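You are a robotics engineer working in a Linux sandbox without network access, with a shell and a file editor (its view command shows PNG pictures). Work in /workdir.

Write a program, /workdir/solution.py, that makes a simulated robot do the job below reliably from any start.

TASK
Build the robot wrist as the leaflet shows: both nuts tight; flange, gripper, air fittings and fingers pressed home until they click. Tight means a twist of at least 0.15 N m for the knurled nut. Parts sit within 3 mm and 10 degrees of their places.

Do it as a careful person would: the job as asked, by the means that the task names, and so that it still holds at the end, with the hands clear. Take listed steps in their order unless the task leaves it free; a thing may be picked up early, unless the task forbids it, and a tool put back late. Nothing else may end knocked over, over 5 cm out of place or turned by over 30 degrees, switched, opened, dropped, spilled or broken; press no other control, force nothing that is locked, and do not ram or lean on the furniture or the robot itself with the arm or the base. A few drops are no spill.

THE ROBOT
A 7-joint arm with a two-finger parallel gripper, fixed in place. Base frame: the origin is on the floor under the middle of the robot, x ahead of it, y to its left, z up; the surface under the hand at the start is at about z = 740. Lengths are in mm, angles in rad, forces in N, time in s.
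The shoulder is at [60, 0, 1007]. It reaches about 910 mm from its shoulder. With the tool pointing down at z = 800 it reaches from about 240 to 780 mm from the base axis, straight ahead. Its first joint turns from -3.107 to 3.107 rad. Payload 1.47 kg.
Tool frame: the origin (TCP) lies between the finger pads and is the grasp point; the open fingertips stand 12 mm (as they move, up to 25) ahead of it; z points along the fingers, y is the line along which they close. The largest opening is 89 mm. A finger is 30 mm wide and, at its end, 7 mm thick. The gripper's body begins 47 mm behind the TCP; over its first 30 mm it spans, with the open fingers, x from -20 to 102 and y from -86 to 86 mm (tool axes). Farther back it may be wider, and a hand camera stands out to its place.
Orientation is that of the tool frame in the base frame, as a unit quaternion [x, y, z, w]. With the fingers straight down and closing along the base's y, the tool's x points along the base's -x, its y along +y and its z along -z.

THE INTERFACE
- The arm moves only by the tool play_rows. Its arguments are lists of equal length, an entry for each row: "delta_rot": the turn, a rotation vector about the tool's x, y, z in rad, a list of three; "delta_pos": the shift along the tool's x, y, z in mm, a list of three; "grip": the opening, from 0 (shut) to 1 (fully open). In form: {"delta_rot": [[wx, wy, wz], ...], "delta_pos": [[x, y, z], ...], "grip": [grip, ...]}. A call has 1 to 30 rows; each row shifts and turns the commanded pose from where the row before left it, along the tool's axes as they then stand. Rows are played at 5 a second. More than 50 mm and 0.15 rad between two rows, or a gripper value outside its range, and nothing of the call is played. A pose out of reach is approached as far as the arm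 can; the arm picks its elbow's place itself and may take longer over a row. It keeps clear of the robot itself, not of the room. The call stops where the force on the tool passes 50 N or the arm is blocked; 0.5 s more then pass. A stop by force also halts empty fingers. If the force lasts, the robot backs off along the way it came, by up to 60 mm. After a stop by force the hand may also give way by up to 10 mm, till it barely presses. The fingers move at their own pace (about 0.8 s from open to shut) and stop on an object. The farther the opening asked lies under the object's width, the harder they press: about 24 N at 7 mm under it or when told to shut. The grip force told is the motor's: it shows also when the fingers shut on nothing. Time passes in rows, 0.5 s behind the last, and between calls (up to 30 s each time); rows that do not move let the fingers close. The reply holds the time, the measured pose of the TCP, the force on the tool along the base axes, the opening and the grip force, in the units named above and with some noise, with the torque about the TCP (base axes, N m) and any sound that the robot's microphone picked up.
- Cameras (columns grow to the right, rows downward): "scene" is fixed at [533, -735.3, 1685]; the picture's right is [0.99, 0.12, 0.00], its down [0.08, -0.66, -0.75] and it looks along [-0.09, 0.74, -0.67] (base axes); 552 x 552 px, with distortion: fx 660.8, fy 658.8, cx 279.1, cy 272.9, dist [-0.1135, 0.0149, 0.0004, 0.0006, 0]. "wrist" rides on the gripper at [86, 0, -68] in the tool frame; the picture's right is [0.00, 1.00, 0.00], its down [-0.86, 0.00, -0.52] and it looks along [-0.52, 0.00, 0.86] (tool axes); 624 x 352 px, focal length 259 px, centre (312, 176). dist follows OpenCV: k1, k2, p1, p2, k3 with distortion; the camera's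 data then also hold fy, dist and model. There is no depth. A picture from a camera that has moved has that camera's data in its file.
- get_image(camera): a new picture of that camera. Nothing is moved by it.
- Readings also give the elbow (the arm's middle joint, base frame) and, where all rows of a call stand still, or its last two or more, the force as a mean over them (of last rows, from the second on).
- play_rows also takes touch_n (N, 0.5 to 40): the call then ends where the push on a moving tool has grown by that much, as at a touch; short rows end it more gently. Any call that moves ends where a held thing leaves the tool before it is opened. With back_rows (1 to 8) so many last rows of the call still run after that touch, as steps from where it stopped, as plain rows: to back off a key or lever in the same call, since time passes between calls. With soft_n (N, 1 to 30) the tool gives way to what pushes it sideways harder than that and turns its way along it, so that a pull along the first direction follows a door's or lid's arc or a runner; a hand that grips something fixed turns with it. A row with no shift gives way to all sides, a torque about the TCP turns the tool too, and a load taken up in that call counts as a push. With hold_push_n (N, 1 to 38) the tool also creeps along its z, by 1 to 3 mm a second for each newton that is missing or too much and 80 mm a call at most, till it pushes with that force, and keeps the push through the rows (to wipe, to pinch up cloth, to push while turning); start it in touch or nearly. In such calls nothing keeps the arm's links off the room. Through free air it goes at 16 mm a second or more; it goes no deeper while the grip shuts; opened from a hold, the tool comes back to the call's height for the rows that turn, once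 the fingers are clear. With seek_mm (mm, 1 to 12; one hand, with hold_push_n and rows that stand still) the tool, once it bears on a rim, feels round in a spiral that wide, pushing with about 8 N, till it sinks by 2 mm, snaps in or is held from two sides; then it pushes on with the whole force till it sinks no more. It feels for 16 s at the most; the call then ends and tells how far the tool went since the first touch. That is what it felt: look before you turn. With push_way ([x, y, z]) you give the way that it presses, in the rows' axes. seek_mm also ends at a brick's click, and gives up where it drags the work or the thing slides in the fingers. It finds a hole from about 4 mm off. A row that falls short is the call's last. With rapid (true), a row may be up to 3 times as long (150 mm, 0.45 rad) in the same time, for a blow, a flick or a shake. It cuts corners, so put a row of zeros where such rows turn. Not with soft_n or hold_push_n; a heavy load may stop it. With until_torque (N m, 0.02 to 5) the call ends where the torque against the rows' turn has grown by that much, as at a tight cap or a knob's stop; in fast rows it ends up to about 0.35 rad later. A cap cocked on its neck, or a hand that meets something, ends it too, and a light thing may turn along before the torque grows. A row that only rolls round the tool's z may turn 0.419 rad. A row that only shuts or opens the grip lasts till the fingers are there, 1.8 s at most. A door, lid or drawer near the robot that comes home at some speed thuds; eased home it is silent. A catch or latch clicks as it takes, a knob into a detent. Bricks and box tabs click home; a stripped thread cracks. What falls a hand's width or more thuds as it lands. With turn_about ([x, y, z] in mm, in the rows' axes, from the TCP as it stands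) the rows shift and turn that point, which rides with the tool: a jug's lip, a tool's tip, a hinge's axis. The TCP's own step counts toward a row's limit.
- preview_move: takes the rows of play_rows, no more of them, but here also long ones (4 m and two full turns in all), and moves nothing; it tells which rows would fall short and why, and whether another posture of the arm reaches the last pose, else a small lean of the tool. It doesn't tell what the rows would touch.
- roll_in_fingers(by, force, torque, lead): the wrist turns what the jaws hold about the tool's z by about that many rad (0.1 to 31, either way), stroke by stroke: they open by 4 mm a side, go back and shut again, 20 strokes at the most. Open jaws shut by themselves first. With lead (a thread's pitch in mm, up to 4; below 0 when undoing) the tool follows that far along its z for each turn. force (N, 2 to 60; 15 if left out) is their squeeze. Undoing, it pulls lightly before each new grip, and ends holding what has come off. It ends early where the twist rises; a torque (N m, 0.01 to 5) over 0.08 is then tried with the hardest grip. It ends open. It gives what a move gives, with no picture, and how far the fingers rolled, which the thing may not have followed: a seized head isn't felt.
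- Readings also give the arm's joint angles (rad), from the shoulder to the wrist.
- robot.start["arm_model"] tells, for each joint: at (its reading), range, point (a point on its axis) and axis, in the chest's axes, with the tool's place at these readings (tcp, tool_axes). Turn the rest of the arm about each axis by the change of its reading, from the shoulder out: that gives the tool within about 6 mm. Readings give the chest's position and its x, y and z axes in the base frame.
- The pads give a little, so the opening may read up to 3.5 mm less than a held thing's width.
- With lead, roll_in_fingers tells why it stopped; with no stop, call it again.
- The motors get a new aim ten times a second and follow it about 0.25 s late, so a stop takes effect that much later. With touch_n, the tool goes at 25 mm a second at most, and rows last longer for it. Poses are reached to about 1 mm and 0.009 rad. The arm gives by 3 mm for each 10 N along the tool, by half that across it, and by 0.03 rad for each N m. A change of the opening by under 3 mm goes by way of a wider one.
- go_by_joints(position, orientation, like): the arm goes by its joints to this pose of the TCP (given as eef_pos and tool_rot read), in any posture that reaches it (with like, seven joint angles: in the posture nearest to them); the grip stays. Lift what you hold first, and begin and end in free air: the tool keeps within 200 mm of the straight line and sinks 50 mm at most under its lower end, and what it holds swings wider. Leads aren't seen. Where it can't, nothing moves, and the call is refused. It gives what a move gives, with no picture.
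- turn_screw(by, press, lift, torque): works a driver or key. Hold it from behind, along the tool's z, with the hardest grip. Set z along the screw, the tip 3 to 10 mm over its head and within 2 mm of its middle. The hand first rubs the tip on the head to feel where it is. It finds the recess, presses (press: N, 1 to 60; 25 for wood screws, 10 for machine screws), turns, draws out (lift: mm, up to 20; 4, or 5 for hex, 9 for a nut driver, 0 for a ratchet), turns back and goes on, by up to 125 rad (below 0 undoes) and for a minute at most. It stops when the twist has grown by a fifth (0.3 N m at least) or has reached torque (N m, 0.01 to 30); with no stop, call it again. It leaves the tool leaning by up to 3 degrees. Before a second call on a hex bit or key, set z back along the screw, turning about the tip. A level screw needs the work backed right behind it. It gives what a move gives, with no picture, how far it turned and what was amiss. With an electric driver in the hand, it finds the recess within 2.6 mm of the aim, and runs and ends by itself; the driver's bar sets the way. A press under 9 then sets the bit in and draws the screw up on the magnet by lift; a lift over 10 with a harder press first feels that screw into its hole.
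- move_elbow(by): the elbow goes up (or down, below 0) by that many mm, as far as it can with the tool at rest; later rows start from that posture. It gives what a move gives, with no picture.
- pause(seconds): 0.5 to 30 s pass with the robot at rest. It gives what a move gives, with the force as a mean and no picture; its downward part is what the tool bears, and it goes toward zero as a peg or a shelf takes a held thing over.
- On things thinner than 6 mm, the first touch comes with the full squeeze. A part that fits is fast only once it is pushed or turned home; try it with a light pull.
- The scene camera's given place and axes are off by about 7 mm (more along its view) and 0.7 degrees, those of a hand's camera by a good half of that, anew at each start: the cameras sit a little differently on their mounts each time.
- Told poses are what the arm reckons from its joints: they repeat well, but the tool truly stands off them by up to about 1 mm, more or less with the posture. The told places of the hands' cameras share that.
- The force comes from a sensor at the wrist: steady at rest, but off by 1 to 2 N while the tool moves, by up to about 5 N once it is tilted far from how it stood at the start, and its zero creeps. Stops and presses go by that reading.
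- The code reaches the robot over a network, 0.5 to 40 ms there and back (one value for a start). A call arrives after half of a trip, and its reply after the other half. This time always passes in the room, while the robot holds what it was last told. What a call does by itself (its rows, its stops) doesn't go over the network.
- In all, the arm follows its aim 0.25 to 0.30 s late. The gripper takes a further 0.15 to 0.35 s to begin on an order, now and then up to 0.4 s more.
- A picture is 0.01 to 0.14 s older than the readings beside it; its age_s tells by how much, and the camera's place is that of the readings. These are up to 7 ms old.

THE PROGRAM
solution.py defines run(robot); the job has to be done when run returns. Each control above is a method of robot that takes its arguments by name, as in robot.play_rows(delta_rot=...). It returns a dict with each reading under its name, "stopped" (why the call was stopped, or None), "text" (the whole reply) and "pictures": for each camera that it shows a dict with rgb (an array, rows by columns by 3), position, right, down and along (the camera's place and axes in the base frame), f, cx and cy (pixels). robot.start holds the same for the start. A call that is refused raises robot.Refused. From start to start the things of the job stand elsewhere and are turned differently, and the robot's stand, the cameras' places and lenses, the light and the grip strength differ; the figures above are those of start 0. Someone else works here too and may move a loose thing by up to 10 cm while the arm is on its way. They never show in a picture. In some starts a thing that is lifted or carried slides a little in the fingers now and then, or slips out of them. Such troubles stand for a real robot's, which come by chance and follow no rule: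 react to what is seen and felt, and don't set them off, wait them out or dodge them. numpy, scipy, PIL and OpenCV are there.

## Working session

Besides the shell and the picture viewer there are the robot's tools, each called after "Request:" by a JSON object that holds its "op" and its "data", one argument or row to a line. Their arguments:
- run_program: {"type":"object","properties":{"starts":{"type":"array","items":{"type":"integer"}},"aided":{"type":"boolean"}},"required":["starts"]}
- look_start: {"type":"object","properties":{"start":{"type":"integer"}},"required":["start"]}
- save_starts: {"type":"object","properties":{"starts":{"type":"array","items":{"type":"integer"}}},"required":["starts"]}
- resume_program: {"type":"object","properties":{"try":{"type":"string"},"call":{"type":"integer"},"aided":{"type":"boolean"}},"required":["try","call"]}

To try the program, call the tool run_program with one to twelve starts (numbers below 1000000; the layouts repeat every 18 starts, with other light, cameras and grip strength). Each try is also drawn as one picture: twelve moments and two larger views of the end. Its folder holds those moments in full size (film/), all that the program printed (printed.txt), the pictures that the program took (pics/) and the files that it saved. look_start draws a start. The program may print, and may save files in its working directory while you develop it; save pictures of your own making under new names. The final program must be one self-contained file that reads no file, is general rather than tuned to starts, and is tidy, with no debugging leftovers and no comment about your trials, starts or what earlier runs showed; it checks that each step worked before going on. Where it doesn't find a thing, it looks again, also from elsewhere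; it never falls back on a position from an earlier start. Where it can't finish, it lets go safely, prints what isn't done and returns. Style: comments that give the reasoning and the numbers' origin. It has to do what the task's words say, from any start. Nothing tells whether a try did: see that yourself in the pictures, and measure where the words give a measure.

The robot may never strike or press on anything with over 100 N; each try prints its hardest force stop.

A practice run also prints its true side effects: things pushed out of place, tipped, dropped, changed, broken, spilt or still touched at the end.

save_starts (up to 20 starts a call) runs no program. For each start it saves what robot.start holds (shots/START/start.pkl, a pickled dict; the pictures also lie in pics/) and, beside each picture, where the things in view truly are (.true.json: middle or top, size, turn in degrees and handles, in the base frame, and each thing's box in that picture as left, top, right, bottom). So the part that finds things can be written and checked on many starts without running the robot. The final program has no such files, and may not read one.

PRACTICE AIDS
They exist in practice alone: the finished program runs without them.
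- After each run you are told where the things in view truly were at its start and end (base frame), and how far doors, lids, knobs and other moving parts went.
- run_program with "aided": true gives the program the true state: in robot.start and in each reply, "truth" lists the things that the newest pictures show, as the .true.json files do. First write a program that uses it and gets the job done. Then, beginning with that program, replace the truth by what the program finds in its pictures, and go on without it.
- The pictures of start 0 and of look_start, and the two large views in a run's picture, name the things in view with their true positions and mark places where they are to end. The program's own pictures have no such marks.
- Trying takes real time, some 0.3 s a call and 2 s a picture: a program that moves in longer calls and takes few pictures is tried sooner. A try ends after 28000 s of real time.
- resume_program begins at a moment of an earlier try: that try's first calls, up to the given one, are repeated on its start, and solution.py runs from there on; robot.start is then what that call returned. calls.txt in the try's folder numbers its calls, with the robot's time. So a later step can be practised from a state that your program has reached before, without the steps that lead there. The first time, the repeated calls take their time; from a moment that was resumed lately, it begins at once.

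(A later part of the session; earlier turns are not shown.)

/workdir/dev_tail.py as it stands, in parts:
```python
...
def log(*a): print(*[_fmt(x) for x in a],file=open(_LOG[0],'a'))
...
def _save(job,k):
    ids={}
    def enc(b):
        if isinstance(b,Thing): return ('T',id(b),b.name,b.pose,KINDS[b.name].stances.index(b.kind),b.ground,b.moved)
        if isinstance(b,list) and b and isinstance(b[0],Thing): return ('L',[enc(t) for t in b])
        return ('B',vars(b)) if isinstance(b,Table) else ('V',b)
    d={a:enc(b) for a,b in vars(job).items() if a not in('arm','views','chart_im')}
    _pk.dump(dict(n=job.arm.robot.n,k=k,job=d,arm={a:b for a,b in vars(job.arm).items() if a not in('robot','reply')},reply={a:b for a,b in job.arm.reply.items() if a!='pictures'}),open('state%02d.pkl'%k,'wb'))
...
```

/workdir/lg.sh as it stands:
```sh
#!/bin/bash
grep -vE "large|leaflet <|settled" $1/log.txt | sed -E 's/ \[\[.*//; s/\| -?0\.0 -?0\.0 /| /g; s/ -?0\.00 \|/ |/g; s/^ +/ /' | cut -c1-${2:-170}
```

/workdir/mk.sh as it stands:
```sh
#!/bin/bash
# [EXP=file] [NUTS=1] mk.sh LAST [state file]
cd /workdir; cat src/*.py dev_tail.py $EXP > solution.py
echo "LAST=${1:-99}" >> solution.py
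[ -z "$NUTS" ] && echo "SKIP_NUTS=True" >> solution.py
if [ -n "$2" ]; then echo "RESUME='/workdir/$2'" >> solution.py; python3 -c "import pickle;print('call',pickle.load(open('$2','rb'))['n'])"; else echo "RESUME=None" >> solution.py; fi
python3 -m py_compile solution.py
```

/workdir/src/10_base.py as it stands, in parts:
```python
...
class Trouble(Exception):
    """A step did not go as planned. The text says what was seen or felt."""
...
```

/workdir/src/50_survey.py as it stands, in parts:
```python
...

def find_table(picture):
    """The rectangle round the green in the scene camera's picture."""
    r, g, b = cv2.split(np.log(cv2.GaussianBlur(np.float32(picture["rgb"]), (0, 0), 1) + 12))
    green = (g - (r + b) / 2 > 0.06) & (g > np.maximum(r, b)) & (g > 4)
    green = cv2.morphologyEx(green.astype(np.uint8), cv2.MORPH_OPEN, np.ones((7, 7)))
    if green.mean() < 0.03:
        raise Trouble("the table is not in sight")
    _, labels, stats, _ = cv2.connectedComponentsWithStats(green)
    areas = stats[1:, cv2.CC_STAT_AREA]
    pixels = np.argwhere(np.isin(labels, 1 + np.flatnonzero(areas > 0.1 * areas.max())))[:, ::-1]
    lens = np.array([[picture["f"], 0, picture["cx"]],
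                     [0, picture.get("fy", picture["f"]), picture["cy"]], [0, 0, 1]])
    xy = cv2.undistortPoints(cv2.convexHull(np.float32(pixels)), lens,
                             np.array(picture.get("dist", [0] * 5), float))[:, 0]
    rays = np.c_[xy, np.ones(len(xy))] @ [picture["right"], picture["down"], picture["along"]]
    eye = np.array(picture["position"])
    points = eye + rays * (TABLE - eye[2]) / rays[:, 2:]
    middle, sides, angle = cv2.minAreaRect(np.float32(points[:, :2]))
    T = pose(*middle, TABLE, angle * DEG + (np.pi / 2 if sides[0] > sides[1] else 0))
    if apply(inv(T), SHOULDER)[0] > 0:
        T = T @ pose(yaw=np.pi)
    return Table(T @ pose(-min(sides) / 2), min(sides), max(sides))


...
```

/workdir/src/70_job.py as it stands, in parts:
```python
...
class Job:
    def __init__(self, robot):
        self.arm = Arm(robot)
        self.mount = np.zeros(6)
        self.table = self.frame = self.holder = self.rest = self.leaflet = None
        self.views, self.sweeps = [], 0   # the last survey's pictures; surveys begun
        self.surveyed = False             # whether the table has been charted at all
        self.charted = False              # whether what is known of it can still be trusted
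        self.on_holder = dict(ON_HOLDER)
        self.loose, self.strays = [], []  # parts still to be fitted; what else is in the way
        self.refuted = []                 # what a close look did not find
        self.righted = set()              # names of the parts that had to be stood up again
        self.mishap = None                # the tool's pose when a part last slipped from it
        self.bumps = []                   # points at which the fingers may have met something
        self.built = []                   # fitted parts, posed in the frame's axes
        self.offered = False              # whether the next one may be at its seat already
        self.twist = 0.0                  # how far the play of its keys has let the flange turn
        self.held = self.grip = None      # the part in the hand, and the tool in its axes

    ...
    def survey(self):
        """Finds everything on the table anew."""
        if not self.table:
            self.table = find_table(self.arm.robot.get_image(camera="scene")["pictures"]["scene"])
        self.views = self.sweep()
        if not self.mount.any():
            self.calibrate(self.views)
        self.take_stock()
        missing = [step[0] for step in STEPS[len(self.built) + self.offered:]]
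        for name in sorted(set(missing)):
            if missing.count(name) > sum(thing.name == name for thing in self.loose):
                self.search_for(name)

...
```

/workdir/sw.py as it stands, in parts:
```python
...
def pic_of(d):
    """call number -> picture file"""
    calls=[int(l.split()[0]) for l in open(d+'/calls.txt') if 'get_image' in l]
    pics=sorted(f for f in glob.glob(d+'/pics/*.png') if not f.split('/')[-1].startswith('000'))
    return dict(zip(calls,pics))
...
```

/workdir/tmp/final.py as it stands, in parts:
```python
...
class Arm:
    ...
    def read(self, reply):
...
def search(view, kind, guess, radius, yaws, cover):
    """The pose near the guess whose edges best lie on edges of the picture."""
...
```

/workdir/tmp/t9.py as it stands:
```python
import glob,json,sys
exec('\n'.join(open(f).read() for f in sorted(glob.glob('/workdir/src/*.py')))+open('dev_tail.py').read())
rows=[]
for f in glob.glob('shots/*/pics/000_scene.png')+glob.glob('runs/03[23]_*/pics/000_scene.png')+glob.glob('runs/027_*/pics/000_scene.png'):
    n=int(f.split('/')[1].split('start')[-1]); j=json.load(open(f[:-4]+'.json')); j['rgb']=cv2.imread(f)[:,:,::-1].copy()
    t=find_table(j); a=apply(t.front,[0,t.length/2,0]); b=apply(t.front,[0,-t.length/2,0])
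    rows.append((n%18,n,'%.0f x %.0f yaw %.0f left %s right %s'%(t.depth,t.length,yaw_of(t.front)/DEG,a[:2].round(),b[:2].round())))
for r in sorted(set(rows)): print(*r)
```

View /workdir/tmp/a.png

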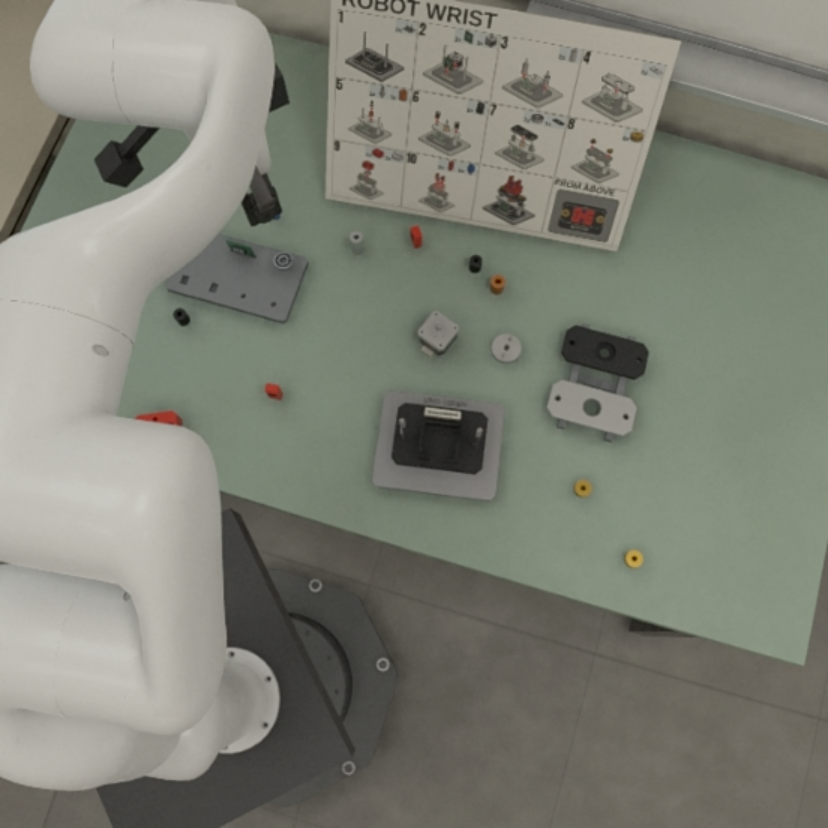

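```bash
cd /workdir && python3 - <<'EOF'
def sub(path, old, new):
    s=open(path).read(); assert s.count(old)==1,(path,old,s.count(old)); open(path,'w').write(s.replace(old,new))
S='src/50_survey.py'; J='src/70_job.py'
sub(S,'''def find_table(picture):
    """The rectangle round the green in the scene camera's picture."""
    r, g, b = cv2.split(np.log(cv2.GaussianBlur(np.float32(picture["rgb"]), (0, 0), 1) + 12))
    green = (g - (r + b) / 2 > 0.06) & (g > np.maximum(r, b)) & (g > 4)
    green = cv2.morphologyEx(green.astype(np.uint8), cv2.MORPH_OPEN, np.ones((7, 7)))
    if green.mean() < 0.03:
        raise Trouble("the table is not in sight")
    _, labels, stats, _ = cv2.connectedComponentsWithStats(green)
    areas = stats[1:, cv2.CC_STAT_AREA]
    pixels = np.argwhere(np.isin(labels, 1 + np.flatnonzero(areas > 0.1 * areas.max())))[:, ::-1]
''','''def find_table(pictures):
    """The rectangle round the green in the scene camera's pictures.

    The arm hides some of it in each picture, and cuts the rest into pieces.
    """
    green = 0
    for picture in pictures:
        r, g, b = cv2.split(np.log(cv2.GaussianBlur(np.float32(picture["rgb"]), (0, 0), 1) + 12))
        green |= np.uint8((g - (r + b) / 2 > 0.06) & (g > np.maximum(r, b)) & (g > 4))
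    green = cv2.morphologyEx(green, cv2.MORPH_OPEN, np.ones((7, 7)))
    if green.mean() < 0.03:
        raise Trouble("the table is not in sight")
    _, labels, stats, _ = cv2.connectedComponentsWithStats(green)
    areas = stats[1:, cv2.CC_STAT_AREA]
    pixels = np.argwhere(np.isin(labels, 1 + np.flatnonzero(areas > 0.005 * areas.max())))[:, ::-1]
''')
sub(J,'''        if not self.table:
            self.table = find_table(self.arm.robot.get_image(camera="scene")["pictures"]["scene"])
''','''        self.overviews.append(self.arm.robot.get_image(camera="scene")["pictures"]["scene"])
        self.table = find_table(self.overviews)
''')
sub(J,'''        self.views, self.sweeps = [], 0   # the last survey's pictures; surveys begun
''','''        self.overviews = []               # the scene camera's pictures, one for each survey
        self.views, self.sweeps = [], 0   # the last survey's pictures; surveys begun
''')
EOF
sed -i 's/t=find_table(j)/t=find_table([j])/; s/^for r in sorted.*/for r in sorted(set(rows)):\n    d,l=[float(r[2].split()[k]) for k in (0,2)]\n    if abs(d-710)>22 or abs(l-1210)>28 or r[1]==108: print(*r)/' tmp/t9.py; python3 tmp/t9.py
```

```text
0 36 720 x 1245 yaw 46 left [-139.  517.] right [ 751. -353.]
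0 108 716 x 1219 yaw 45 left [-148.  533.] right [ 714. -329.]
2 2 711 x 1122 yaw 45 left [-107.  507.] right [ 691. -282.]
2 110 707 x 1129 yaw 45 left [-118.  517.] right [ 678. -284.]
3 21 712 x 1246 yaw 45 left [ -2. 539.] right [ 883. -338.]
8 44 710 x 1177 yaw 45 left [-122.  575.] right [ 704. -263.]
10 28 704 x 1180 yaw 46 left [ -1. 497.] right [ 842. -328.]
10 46 856 x 1231 yaw 44 left [-46. 535.] right [ 810. -350.]
11 101 718 x 1243 yaw 45 left [-119.  512.] right [ 766. -360.]
13 103 754 x 1267 yaw 45 left [-96. 507.] right [ 798. -391.]
17 17 771 x 1221 yaw 45 left [-196.  585.] right [ 671. -274.]
```

```bash
cd /workdir && cat > tmp/t10.py <<'EOF'
import glob,cv2,numpy as np
for f in glob.glob('shots/*/pics/000_scene.png')+glob.glob('runs/03[23]_*/pics/000_scene.png')+glob.glob('runs/027_*/pics/000_scene.png'):
    n=int(f.split('/')[1].split('start')[-1])
    r,g,b=cv2.split(np.log(cv2.GaussianBlur(np.float32(cv2.imread(f)[:,:,::-1]),(0,0),1)+12)); G=g-(r+b)/2
    green=cv2.morphologyEx(np.uint8((G>.06)&(g>np.maximum(r,b))&(g>4)),cv2.MORPH_OPEN,np.ones((7,7)))
    _,L,st,c=cv2.connectedComponentsWithStats(green); a=st[1:,4]
    out=['%.3f:G%.2f@%d,%d'%(a[k]/a.max(),np.median(G[L==k+1]),*c[k+1]) for k in np.argsort(-a) if a[k]>.004*a.max()]
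    if len(out)>1 or n in (103,): print(n,*out)
EOF
python3 tmp/t10.py | sort -n | uniq | cut -c1-130 | head -50
```

```text
3 1.000:G0.12@340,237 0.015:G0.12@83,128
6 1.000:G0.11@234,264 0.004:G0.11@402,341
12 1.000:G0.11@218,294 0.006:G0.11@372,65
17 1.000:G0.13@249,223 0.008:G0.07@359,8
22 1.000:G0.10@232,302 0.009:G0.11@416,199
24 1.000:G0.12@202,336 0.025:G0.14@266,97
26 1.000:G0.13@156,294 0.571:G0.13@440,150
30 1.000:G0.11@153,285 0.666:G0.10@438,188
38 1.000:G0.11@184,323 0.019:G0.10@386,254
39 1.000:G0.14@207,345 0.004:G0.07@6,268
46 1.000:G0.14@266,238 0.014:G0.07@421,50 0.007:G0.07@65,76 0.005:G0.07@370,52
103 1.000:G0.12@218,338
108 1.000:G0.14@358,254 0.026:G0.14@51,114 0.008:G0.13@107,100
110 1.000:G0.11@284,235 0.006:G0.10@29,367
```

```bash
cd /workdir && python3 - <<'EOF'
s=open('src/50_survey.py').read()
a=s.index('    green = 0\n    for picture in pictures'); b=s.index('    lens = np.array([[picture["f"]')
s=s[:a]+'''    greenness = 0
    for picture in pictures:
        r, g, b = cv2.split(np.log(cv2.GaussianBlur(np.float32(picture["rgb"]), (0, 0), 1) + 12))
        greenness = np.maximum(greenness, (g - (r + b) / 2) * (g > np.maximum(r, b)) * (g > 4))
    green = cv2.morphologyEx(np.uint8(greenness > 0.06), cv2.MORPH_OPEN, np.ones((7, 7)))
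    if green.mean() < 0.03:
        raise Trouble("the table is not in sight")
    _, labels, stats, _ = cv2.connectedComponentsWithStats(green)
    # The table's greenness is about 0.12; a colour cast brings the walls to 0.07 in places.
    pieces = [k for k in range(1, len(stats)) if stats[k, cv2.CC_STAT_AREA] > 0.005 * green.sum()
              and np.median(greenness[labels == k]) > 0.75 * np.median(greenness[green > 0])]
    pixels = np.argwhere(np.isin(labels, pieces))[:, ::-1]
'''+s[b:]
open('src/50_survey.py','w').write(s)
EOF
python3 tmp/t9.py; cat runs/033_start110/printed.txt; awk '/get_image/{n++} END{print n}' runs/033_start110/calls.txt; ls runs/033_start110/pics/*.png | wc -l
```

```text
0 36 720 x 1245 yaw 46 left [-139.  517.] right [ 751. -353.]
0 108 716 x 1219 yaw 45 left [-148.  533.] right [ 714. -329.]
2 2 711 x 1122 yaw 45 left [-107.  507.] right [ 691. -282.]
2 110 707 x 1129 yaw 45 left [-118.  517.] right [ 678. -284.]
3 21 712 x 1246 yaw 45 left [ -2. 539.] right [ 883. -338.]
8 44 710 x 1177 yaw 45 left [-122.  575.] right [ 704. -263.]
10 28 704 x 1180 yaw 46 left [ -1. 497.] right [ 842. -328.]
11 101 718 x 1243 yaw 45 left [-119.  512.] right [ 766. -360.]
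13 103 754 x 1267 yaw 45 left [-96. 507.] right [ 798. -391.]
driver board: the arm stopped on its way: stopped in row 8: the held thing left the tool; the commanded pose is now the measured one
driver board: the holder is not where it was
driver board: it has slipped out of the fingers
driver board: the arm stopped on its way: stopped in row 27: the held thing left the tool; the commanded pose is now the measured one
tool flange: the arm stopped on its way: stopped in row 7: the held thing left the tool; the commanded pose is now the measured one
gripper body: it stops 28 mm over its seat
gripper body: the arm stopped on its way: stopped in row 10: the held thing left the tool; the commanded pose is now the measured one
gripper finger: the arm stopped on its way: stopped in row 12: the held thing left the tool; the commanded pose is now the measured one
The wrist is built.
249
251
```

View /workdir/runs/033_start110/film.png

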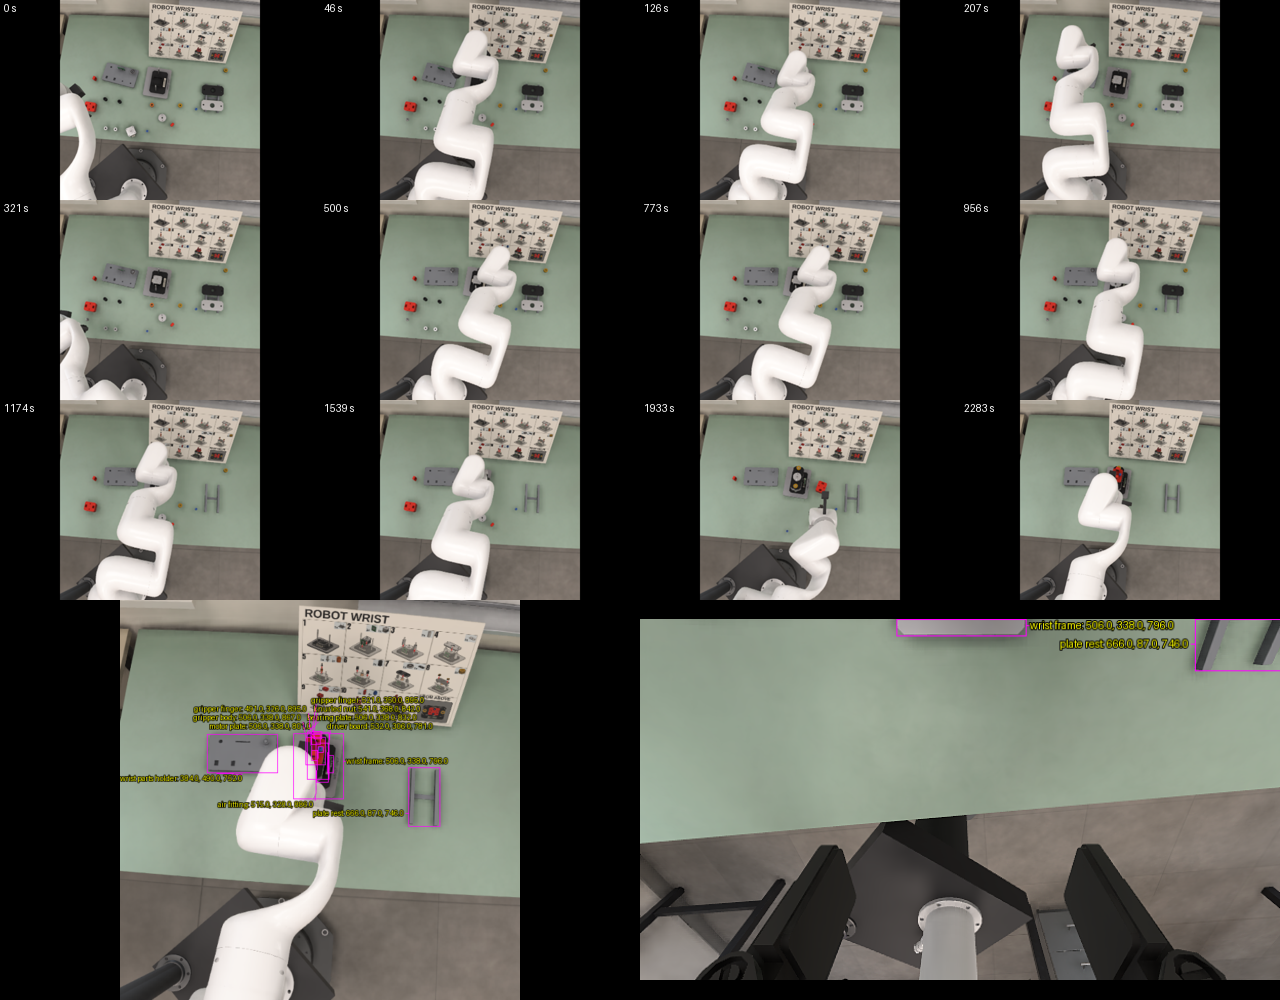

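```bash
cd /workdir && python3 - <<'EOF'
import glob,re,numpy as np
n=0;starts=0
for f in sorted(glob.glob('runs/0[12][0-9]_*/log.txt')):
    L=open(f).read().split('\n')
    if not any(l.startswith('STEP 0') for l in L): continue
    starts+=1
    fr=None
    for i,l in enumerate(L):
        m=re.search(r'large frame <(\S+) (\S+)',l)
        if m: fr=np.array([float(m[1]),float(m[2])])
        if l.startswith('TROUBLE') and ('left the tool' in l or 'slipped out' in l) and fr is not None:
            m=re.search(r'<(\S+) (\S+) (\S+)',l); p=np.array([float(m[k]) for k in (1,2,3)])
            d=np.hypot(*(p[:2]-fr)); n+=1
            if d<130: print(f.split('/')[1],' '.join(l.split()[1:3]),'d %.0f z %.0f'%(d,p[2]-740),'END' if any(x.startswith('END') for x in L) else 'failed')
print(n,'drops in',starts,'starts')
EOF
```

```text
Traceback (most recent call last):
  File "<stdin>", line 12, in <module>
TypeError: 'NoneType' object is not subscriptable
```

```bash
cd /workdir && python3 - <<'EOF'
import glob,re,numpy as np
n=0;starts=0
for f in sorted(glob.glob('runs/0[12][0-9]_*/log.txt')):
    L=open(f).read().split('\n')
    if not any(l.startswith('STEP 0') for l in L): continue
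    starts+=1
    fr=None
    for i,l in enumerate(L):
        m=re.search(r'large frame <(\S+) (\S+)',l)
        if m: fr=np.array([float(m[1]),float(m[2])])
        if l.startswith('TROUBLE') and ('left the tool' in l or 'slipped out' in l) and fr is not None:
            m=re.search(r'<(\S+) (\S+) (\S+)',l)
            if not m: continue
            p=np.array([float(m[k]) for k in (1,2,3)])
            d=np.hypot(*(p[:2]-fr)); n+=1
            if d<130: print(f.split('/')[1],' '.join(l.split()[1:3]),'d %.0f z %.0f'%(d,p[2]-740),'END' if any(x.startswith('END') for x in L) else 'failed')
print(n,'drops in',starts,'starts')
EOF
```

```text
022_start6 long spacer d 23 z 161 failed
11 drops in 28 starts
```

```bash
cd /workdir && sed -i "s/if a not in('arm','views','chart_im')/if a not in('arm','views','chart_im','overviews')/" dev_tail.py && ./mk.sh 3
```

```text
(no output)
```

Request:
{"op": "run_program", "data": {
  "starts": [108,110,32],
  "aided": true
}}

```text
start 108: the program ran to its end; ended at 458 s after 236 calls; force stops 0; side effects: none; picture: runs/034_start108/film.png
truly, at the start (base frame, mm): wrist frame middle [440.0, 162.0, 796.0], turned 145.0 degrees; stepper motor middle [506.0, 291.0, 765.0], turned 115.0 degrees; driver board middle [326.0, 527.0, 765.0], turned -45.0 degrees; long spacer middle [475.0, 464.0, 759.0], turned -118.0 degrees; short spacer middle [214.0, 483.0, 752.0], turned -89.0 degrees; short spacer middle [605.0, 362.0, 752.0], turned -126.0 degrees; motor plate middle [639.0, 109.0, 755.0], turned -44.0 degrees; bearing plate middle [695.0, 167.0, 756.0], turned -44.0 degrees; shaft coupling middle [617.0, 321.0, 752.0], turned -38.0 degrees; output shaft middle [390.0, 629.0, 759.0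], turned -24.0 degrees; ball bearing middle [373.0, 486.0, 763.0], turned -45.0 degrees; knurled nut middle [575.0, 23.0, 747.0], turned -81.0 degrees; knurled nut middle [586.0, -85.0, 747.0], turned 57.0 degrees; tool flange middle [583.0, 236.0, 749.0], turned 39.0 degrees; gripper body middle [123.0, 347.0, 755.0], turned 160.0 degrees; gripper finger middle [281.0, 322.0, 761.0], turned -129.0 degrees
truly, at the end (base frame, mm): wrist frame middle [440.0, 162.0, 796.0], turned 145.0 degrees; stepper motor middle [437.0, 158.0, 786.0], turned 145.0 degrees; driver board middle [464.0, 195.0, 781.0], turned 145.0 degrees; long spacer middle [477.0, 135.0, 779.0], turned 109.0 degrees; short spacer middle [214.0, 483.0, 752.0], turned -89.0 degrees; long spacer middle [402.0, 189.0, 779.0], turned 135.0 degrees; short spacer middle [605.0, 362.0, 752.0], turned -126.0 degrees; motor plate middle [639.0, 109.0, 755.0], turned -44.0 degrees; bearing plate middle [695.0, 167.0, 756.0], turned -44.0 degrees; shaft coupling middle [617.0, 321.0, 752.0], turned -38.0 degrees; output shaft middle [390.0, 629.0, 759.0], turned -24.0 degrees; ball bearing middle [371.0, 484.0, 763.0], turned -46.0 degrees; knurled nut middle [575.0, 23.0, 747.0], turned -81.0 degrees; knurled nut middle [586.0, -85.0, 747.0], turned 57.0 degrees; gripper body middle [123.0, 347.0, 755.0], turned 160.0 degrees; gripper finger middle [281.0, 322.0, 761.0], turned -129.0 degrees
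driver board: the arm stopped on its way: stopped in row 28: the held thing left the tool; the commanded pose is now the measured one

start 110: the program ran to its end; ended at 245 s after 122 calls; force stops 0; side effects: none; picture: runs/034_start110/film.png
truly, at the start (base frame, mm): wrist frame middle [506.0, 338.0, 796.0], turned 39.0 degrees; stepper motor middle [240.0, 227.0, 766.0], turned 163.0 degrees; driver board middle [407.0, 514.0, 765.0], turned -56.0 degrees; long spacer middle [156.0, 323.0, 759.0], turned -30.0 degrees; short spacer middle [292.0, 388.0, 752.0], turned -84.0 degrees; long spacer middle [189.0, 288.0, 759.0], turned -163.0 degrees; short spacer middle [244.0, 447.0, 752.0], turned 56.0 degrees; motor plate middle [637.0, 59.0, 755.0], turned -46.0 degrees; bearing plate middle [694.0, 115.0, 756.0], turned -46.0 degrees; shaft coupling middle [405.0, 265.0, 752.0], turned 156.0 degrees; output shaft middle [108.0, 424.0, 759.0], turned 151.0 degrees; ball bearing middle [445.0, 464.0, 763.0], turned -56.0 degrees; knurled nut middle [513.0, 168.0, 747.0], turned 18.0 degrees; knurled nut middle [828.0, 148.0, 747.0], turned -160.0 degrees; tool flange middle [402.0, 181.0, 749.0], turned -126.0 degrees; gripper body middle [161.0, 465.0, 755.0], turned 130.0 degrees
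truly, at the end (base frame, mm): wrist frame middle [506.0, 338.0, 796.0], turned 39.0 degrees; stepper motor middle [504.0, 341.0, 786.0], turned 39.0 degrees; driver board middle [532.0, 307.0, 781.0], turned 39.0 degrees; short spacer middle [292.0, 388.0, 752.0], turned -84.0 degrees; long spacer middle [471.0, 309.0, 779.0], turned 161.0 degrees; short spacer middle [244.0, 447.0, 752.0], turned 56.0 degrees; motor plate middle [637.0, 59.0, 755.0], turned -46.0 degrees; bearing plate middle [694.0, 115.0, 756.0], turned -46.0 degrees; shaft coupling middle [405.0, 265.0, 752.0], turned 156.0 degrees; output shaft middle [108.0, 424.0, 759.0], turned 151.0 degrees; ball bearing middle [445.0, 465.0, 763.0], turned -54.0 degrees; knurled nut middle [513.0, 168.0, 747.0], turned 18.0 degrees; knurled nut middle [828.0, 148.0, 747.0], turned -160.0 degrees; tool flange middle [402.0, 181.0, 749.0], turned -126.0 degrees; gripper body middle [161.0, 465.0, 755.0], turned 130.0 degrees; gripper finger middle [271.0, 568.0, 761.0], turned 118.0 degrees

start 32: the program ran to its end; ended at 399 s after 222 calls; force stops 0; side effects: none; picture: runs/034_start32/film.png
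truly, at the start (base frame, mm): wrist frame middle [455.0, -142.0, 796.0], turned -95.0 degrees; stepper motor middle [293.0, 379.0, 765.0], turned 150.0 degrees; driver board middle [516.0, 190.0, 765.0], turned -95.0 degrees; long spacer middle [352.0, 292.0, 759.0], turned -168.0 degrees; short spacer middle [295.0, -115.0, 752.0], turned -32.0 degrees; long spacer middle [266.0, 131.0, 759.0], turned 159.0 degrees; short spacer middle [509.0, 357.0, 752.0], turned 42.0 degrees; motor plate middle [509.0, -329.0, 755.0], turned -81.0 degrees; bearing plate middle [589.0, -317.0, 756.0], turned -81.0 degrees; shaft coupling middle [511.0, 47.0, 752.0], turned 110.0 degrees; output shaft middle [583.0, 186.0, 759.0], turned -122.0 degrees; ball bearing middle [515.0, 127.0, 763.0], turned -95.0 degrees; knurled nut middle [425.0, -328.0, 747.0], turned 85.0 degrees; tool flange middle [607.0, -39.0, 749.0], turned -105.0 degrees; gripper body middle [344.0, 199.0, 755.0], turned 103.0 degrees; gripper finger middle [407.0, -16.0, 761.0], turned -59.0 degrees
truly, at the end (base frame, mm): wrist frame middle [455.0, -142.0, 796.0], turned -95.0 degrees; stepper motor middle [459.0, -142.0, 786.0], turned -95.0 degrees; driver board middle [414.0, -138.0, 781.0], turned -95.0 degrees; long spacer middle [451.0, -187.0, 779.0], turned 67.0 degrees; long spacer middle [459.0, -96.0, 779.0], turned -162.0 degrees; short spacer middle [509.0, 357.0, 752.0], turned 42.0 degrees; motor plate middle [509.0, -329.0, 755.0], turned -81.0 degrees; bearing plate middle [589.0, -317.0, 756.0], turned -81.0 degrees; shaft coupling middle [511.0, 47.0, 752.0], turned 110.0 degrees; output shaft middle [583.0, 186.0, 759.0], turned -122.0 degrees; ball bearing middle [513.0,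 127.0, 763.0], turned -96.0 degrees; knurled nut middle [296.0, -359.0, 747.0], turned 148.0 degrees; knurled nut middle [425.0, -328.0, 747.0], turned 85.0 degrees; tool flange middle [607.0, -39.0, 749.0], turned -105.0 degrees; gripper body middle [344.0, 199.0, 755.0], turned 103.0 degrees; gripper finger middle [407.0, -16.0, 761.0], turned -59.0 degrees
stepper motor: it doesn't stand where it stood
stepper motor: the arm stopped on its way: stopped in row 1: the held thing left the tool; the commanded pose is now the measured one
```

```bash
cd /workdir && ./lg.sh runs/034_start108 140 | sed -n '/STEP 1 /,/STEP 2 /p' | grep -vE "route|true "; ./lg.sh runs/034_start32 140 | sed -n '/STEP 0 /,/STEP 1 /p' | grep -vE "route"; python3 - <<'EOF'
from sw import *
P=pic_of('runs/033_start110'); print([(c,f.split('/')[-1][:3]) for c,f in P.items()][14:75])
EOF
```

```text
STEP 1 driver board call 70 t 130.10
 seen <-0.78 -0.75 | -1.0> 0.60
 grip: lean 0.00 -0.00 roll -70.84 gape 16.00 room 24.30
 gripped 1.50 21.00 [-0.27  0.22  1.49] <0.10 0.89 -1.65 | -0.1 0.2 -0.0>
 landing 60.97
 [stopped 78] stopped in row 28: the held thing left the tool; the commanded pose is now the measured one
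TROUBLE driver board the arm stopped on its way: stopped in row 28: the held thing left the tool; the commanded pose is now the measured one
STOCK missing [] strays [] moved [('driver board', 2, array([359., 326.]))] least 0.54 cpu 47
 examined driver board <358.89 326.15 740.00 | -65.7> off 0.85 ['s2 z0 14622/0.71', 's1 z0 12969/0.57', 's0 z0 7051/0.37'] cpu 48
 contacts []
 grip: lean 0.00 -0.00 roll -66.76 gape 16.00 room 9.62
 ground [-0.39 -0.05 -3.08] [ 0.1 -0.7  2.2]
 gripped 36.10 24.40 [-0.07 -0.15  1.44] <0.07 -0.29 1.28 | -0.1 0.1 0.2>
 touch [-0.22  0.25  0.3 ] [0.6 0.  0.1]
 examined driver board <470.56 380.20 740.00 | 25.0> off 0.60 ['s2 z0 14607/0.68', 's1 z0 13019/0.54', 's0 z0 7244/0.38'] cpu 51
 contacts []
 holder <-0.06 -1.08 | 0.1> 0.84
 grip: lean 60.00 -0.00 roll 18.36 gape 16.00 room 30.00
 ground [-0.24  0.46 -1.48] [ 0.2 -0.1  0.6]
 gripped 36.10 24.50 [ 0.18 -0.02 -0.14] <-0.65 -0.42 0.04 | 0.1 0.1 -0.1>
 touch [-0.74  0.3   7.52] [-0.2 -0.5  0.7]
 touch [0.23 0.48 6.4 ] [1.3 1.2 1.3]
 touch [-0.64 -0.11  7.52] [ 0.  -0.3  0.8]
 touch [0.19 0.35 0.47] [0.3 0.  0.7]
 contacts
 seen <-0.54 0.26 | 0.1> 0.72
 grip: lean 0.00 -0.00 roll 109.49 gape 16.00 room 24.30
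 gripped 1.50 21.00 [ 0.09 -0.71  0.93] <0.21 0.23 -1.25 | -0.1 0.0 -0.1>
 landing 61.02
 frame <-0.23 0.10 | 0.1> 0.99
 touch [ 1.26 -0.29  7.4 ] [ 1.9 -1.   0.7]
 push 8 {'seek_mm': 2.5} [ 0.67 -1.64  6.08] {'stopped': 'stopped in row 5: it sank and bears again, or is held from two sides; ', 'the tool
 now [ 1.6  -0.75  0.1 ]
 frame <0.44 0.16 | -0.0> 0.99
 fitted <-3.73 -2.22 | 0.2> 0.64 latched 0
 pressed [0.49 0.63 0.19] 0
 truth
STEP 2 long spacer call 190 t 350.80
STEP 0 stepper motor call 0 t 0.00
mount [ 1.49 -1.84 -0.42] [-0.13 -0.07 -0.33] 0.96
STOCK missing [] strays [] moved [] least 0.38 cpu 34
 seen <-0.24 9.51 | -38.8> 0.05
TROUBLE stepper motor it doesn't stand where it stood <351.40 395.20 829.30 | -46.8 -173.8 -0.2> 103.70
STOCK missing [] strays [] moved [('stepper motor', 0, array([276., 315.]))] least 0.36 cpu 49
 examined stepper motor <272.37 318.72 740.00 | -113.1> off 5.53 ['s0 z0 26139/0.57', 's2 z0 25138/0.49', 's1 z0 24970/0.48', 's3 z0 24839/0
 true stepper motor [ 5.41  1.9  26.  ] z 26.00 yaw 155.00 tilt 0
 seen <1.15 1.14 | -2.4> 0.80
 plug [0.24 0.26 0.28  nan]
 seen <0.29 -0.06 | 0.1> 0.76
 grip: lean 0.00 -0.00 roll -98.46 gape 16.00 room 50.00
 gripped 41.40 28.00 [ 0.14  0.25 -0.11] <0.21 -0.32 0.22 | 0.0 0.1 0.2>
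 landing 75.41
 frame <0.30 0.06 | -0.0> 1.00
 [stopped 124] stopped in row 1: the held thing left the tool; the commanded pose is now the measured one
TROUBLE stepper motor the arm stopped on its way: stopped in row 1: the held thing left the tool; the commanded pose is now the measured one
STOCK missing ['stepper motor'] strays [] moved [] least 0.99 cpu 69
 pressed [ 0.43 -0.03 -0.01] 0
 truth
STEP 1 driver board call 166 t 272.00
[(47, '055'), (51, '060'), (55, '065'), (57, '068'), (59, '070'), (63, '075'), (68, '082'), (74, '089'), (78, '094'), (88, '100'), (91, '100'), (94, '101'), (97, '102'), (100, '102'), (103, '103'), (106, '103'), (109, '104'), (112, '104'), (115, '104'), (118, '105'), (122, '105'), (126, '105'), (130, '106'), (134, '106'), (138, '106'), (142, '106'), (146, '107'), (150, '107'), (154, '107'), (158, '108'), (162, '109'), (166, '109'), (170, '109'), (174, '110'), (178, '110'), (182, '110'), (186, '111'), (190, '111'), (194, '112'), (198, '113'), (202, '116'), (206, '119'), (210, '122'), (214, '126'), (218, '129'), (222, '132'), (226, '136'), (230, '139'), (234, '144'), (238, '149'), (242, '153'), (246, '158'), (250, '163'), (252, '167'), (254, '172'), (264, '176'), (266, '181'), (268, '185'), (280, '190'), (282, '194'), (284, '199')]
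```

```bash
cd /workdir && python3 mkfinal.py && wc solution.py && python3 -c "import ast;ast.parse(open('solution.py').read())" && grep -n -i -E "start [0-9]|trial|run 0|debug|truth|open\(|pickle|imwrite" solution.py | head -20; diff <(cat old/final_v1.py) solution.py
```

```text
unused def run
2071 lines; longest 110 over 110: 0
  2071  13574 102945 solution.py
800,804c800,809
< def find_table(picture):
<     """The rectangle round the green in the scene camera's picture."""
<     r, g, b = cv2.split(np.log(cv2.GaussianBlur(np.float32(picture["rgb"]), (0, 0), 1) + 12))
<     green = (g - (r + b) / 2 > 0.06) & (g > np.maximum(r, b)) & (g > 4)
<     green = cv2.morphologyEx(green.astype(np.uint8), cv2.MORPH_OPEN, np.ones((7, 7)))
---
> def find_table(pictures):
>     """The rectangle round the green in the scene camera's pictures.
> 
>     The arm hides some of it in each picture, and cuts the rest into pieces.
>     """
>     greenness = 0
>     for picture in pictures:
>         r, g, b = cv2.split(np.log(cv2.GaussianBlur(np.float32(picture["rgb"]), (0, 0), 1) + 12))
>         greenness = np.maximum(greenness, (g - (r + b) / 2) * (g > np.maximum(r, b)) * (g > 4))
>     green = cv2.morphologyEx(np.uint8(greenness > 0.06), cv2.MORPH_OPEN, np.ones((7, 7)))
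808,809c813,816
<     areas = stats[1:, cv2.CC_STAT_AREA]
<     pixels = np.argwhere(np.isin(labels, 1 + np.flatnonzero(areas > 0.1 * areas.max())))[:, ::-1]
---
>     # The table's greenness is about 0.12; a colour cast brings the walls to 0.07 in places.
>     pieces = [k for k in range(1, len(stats)) if stats[k, cv2.CC_STAT_AREA] > 0.005 * green.sum()
>               and np.median(greenness[labels == k]) > 0.75 * np.median(greenness[green > 0])]
>     pixels = np.argwhere(np.isin(labels, pieces))[:, ::-1]
1358a1366
>         self.overviews = []               # the scene camera's pictures, one for each survey
1533,1534c1541,1542
<         if not self.table:
<             self.table = find_table(self.arm.robot.get_image(camera="scene")["pictures"]["scene"])
---
>         self.overviews.append(self.arm.robot.get_image(camera="scene")["pictures"]["scene"])
>         self.table = find_table(self.overviews)
```

```bash
cd /workdir && cp solution.py old/final_v2.py && md5sum solution.py
```

```text
b222a1ab8ac286f4ccc9fc9a37ab1dec  solution.py
```

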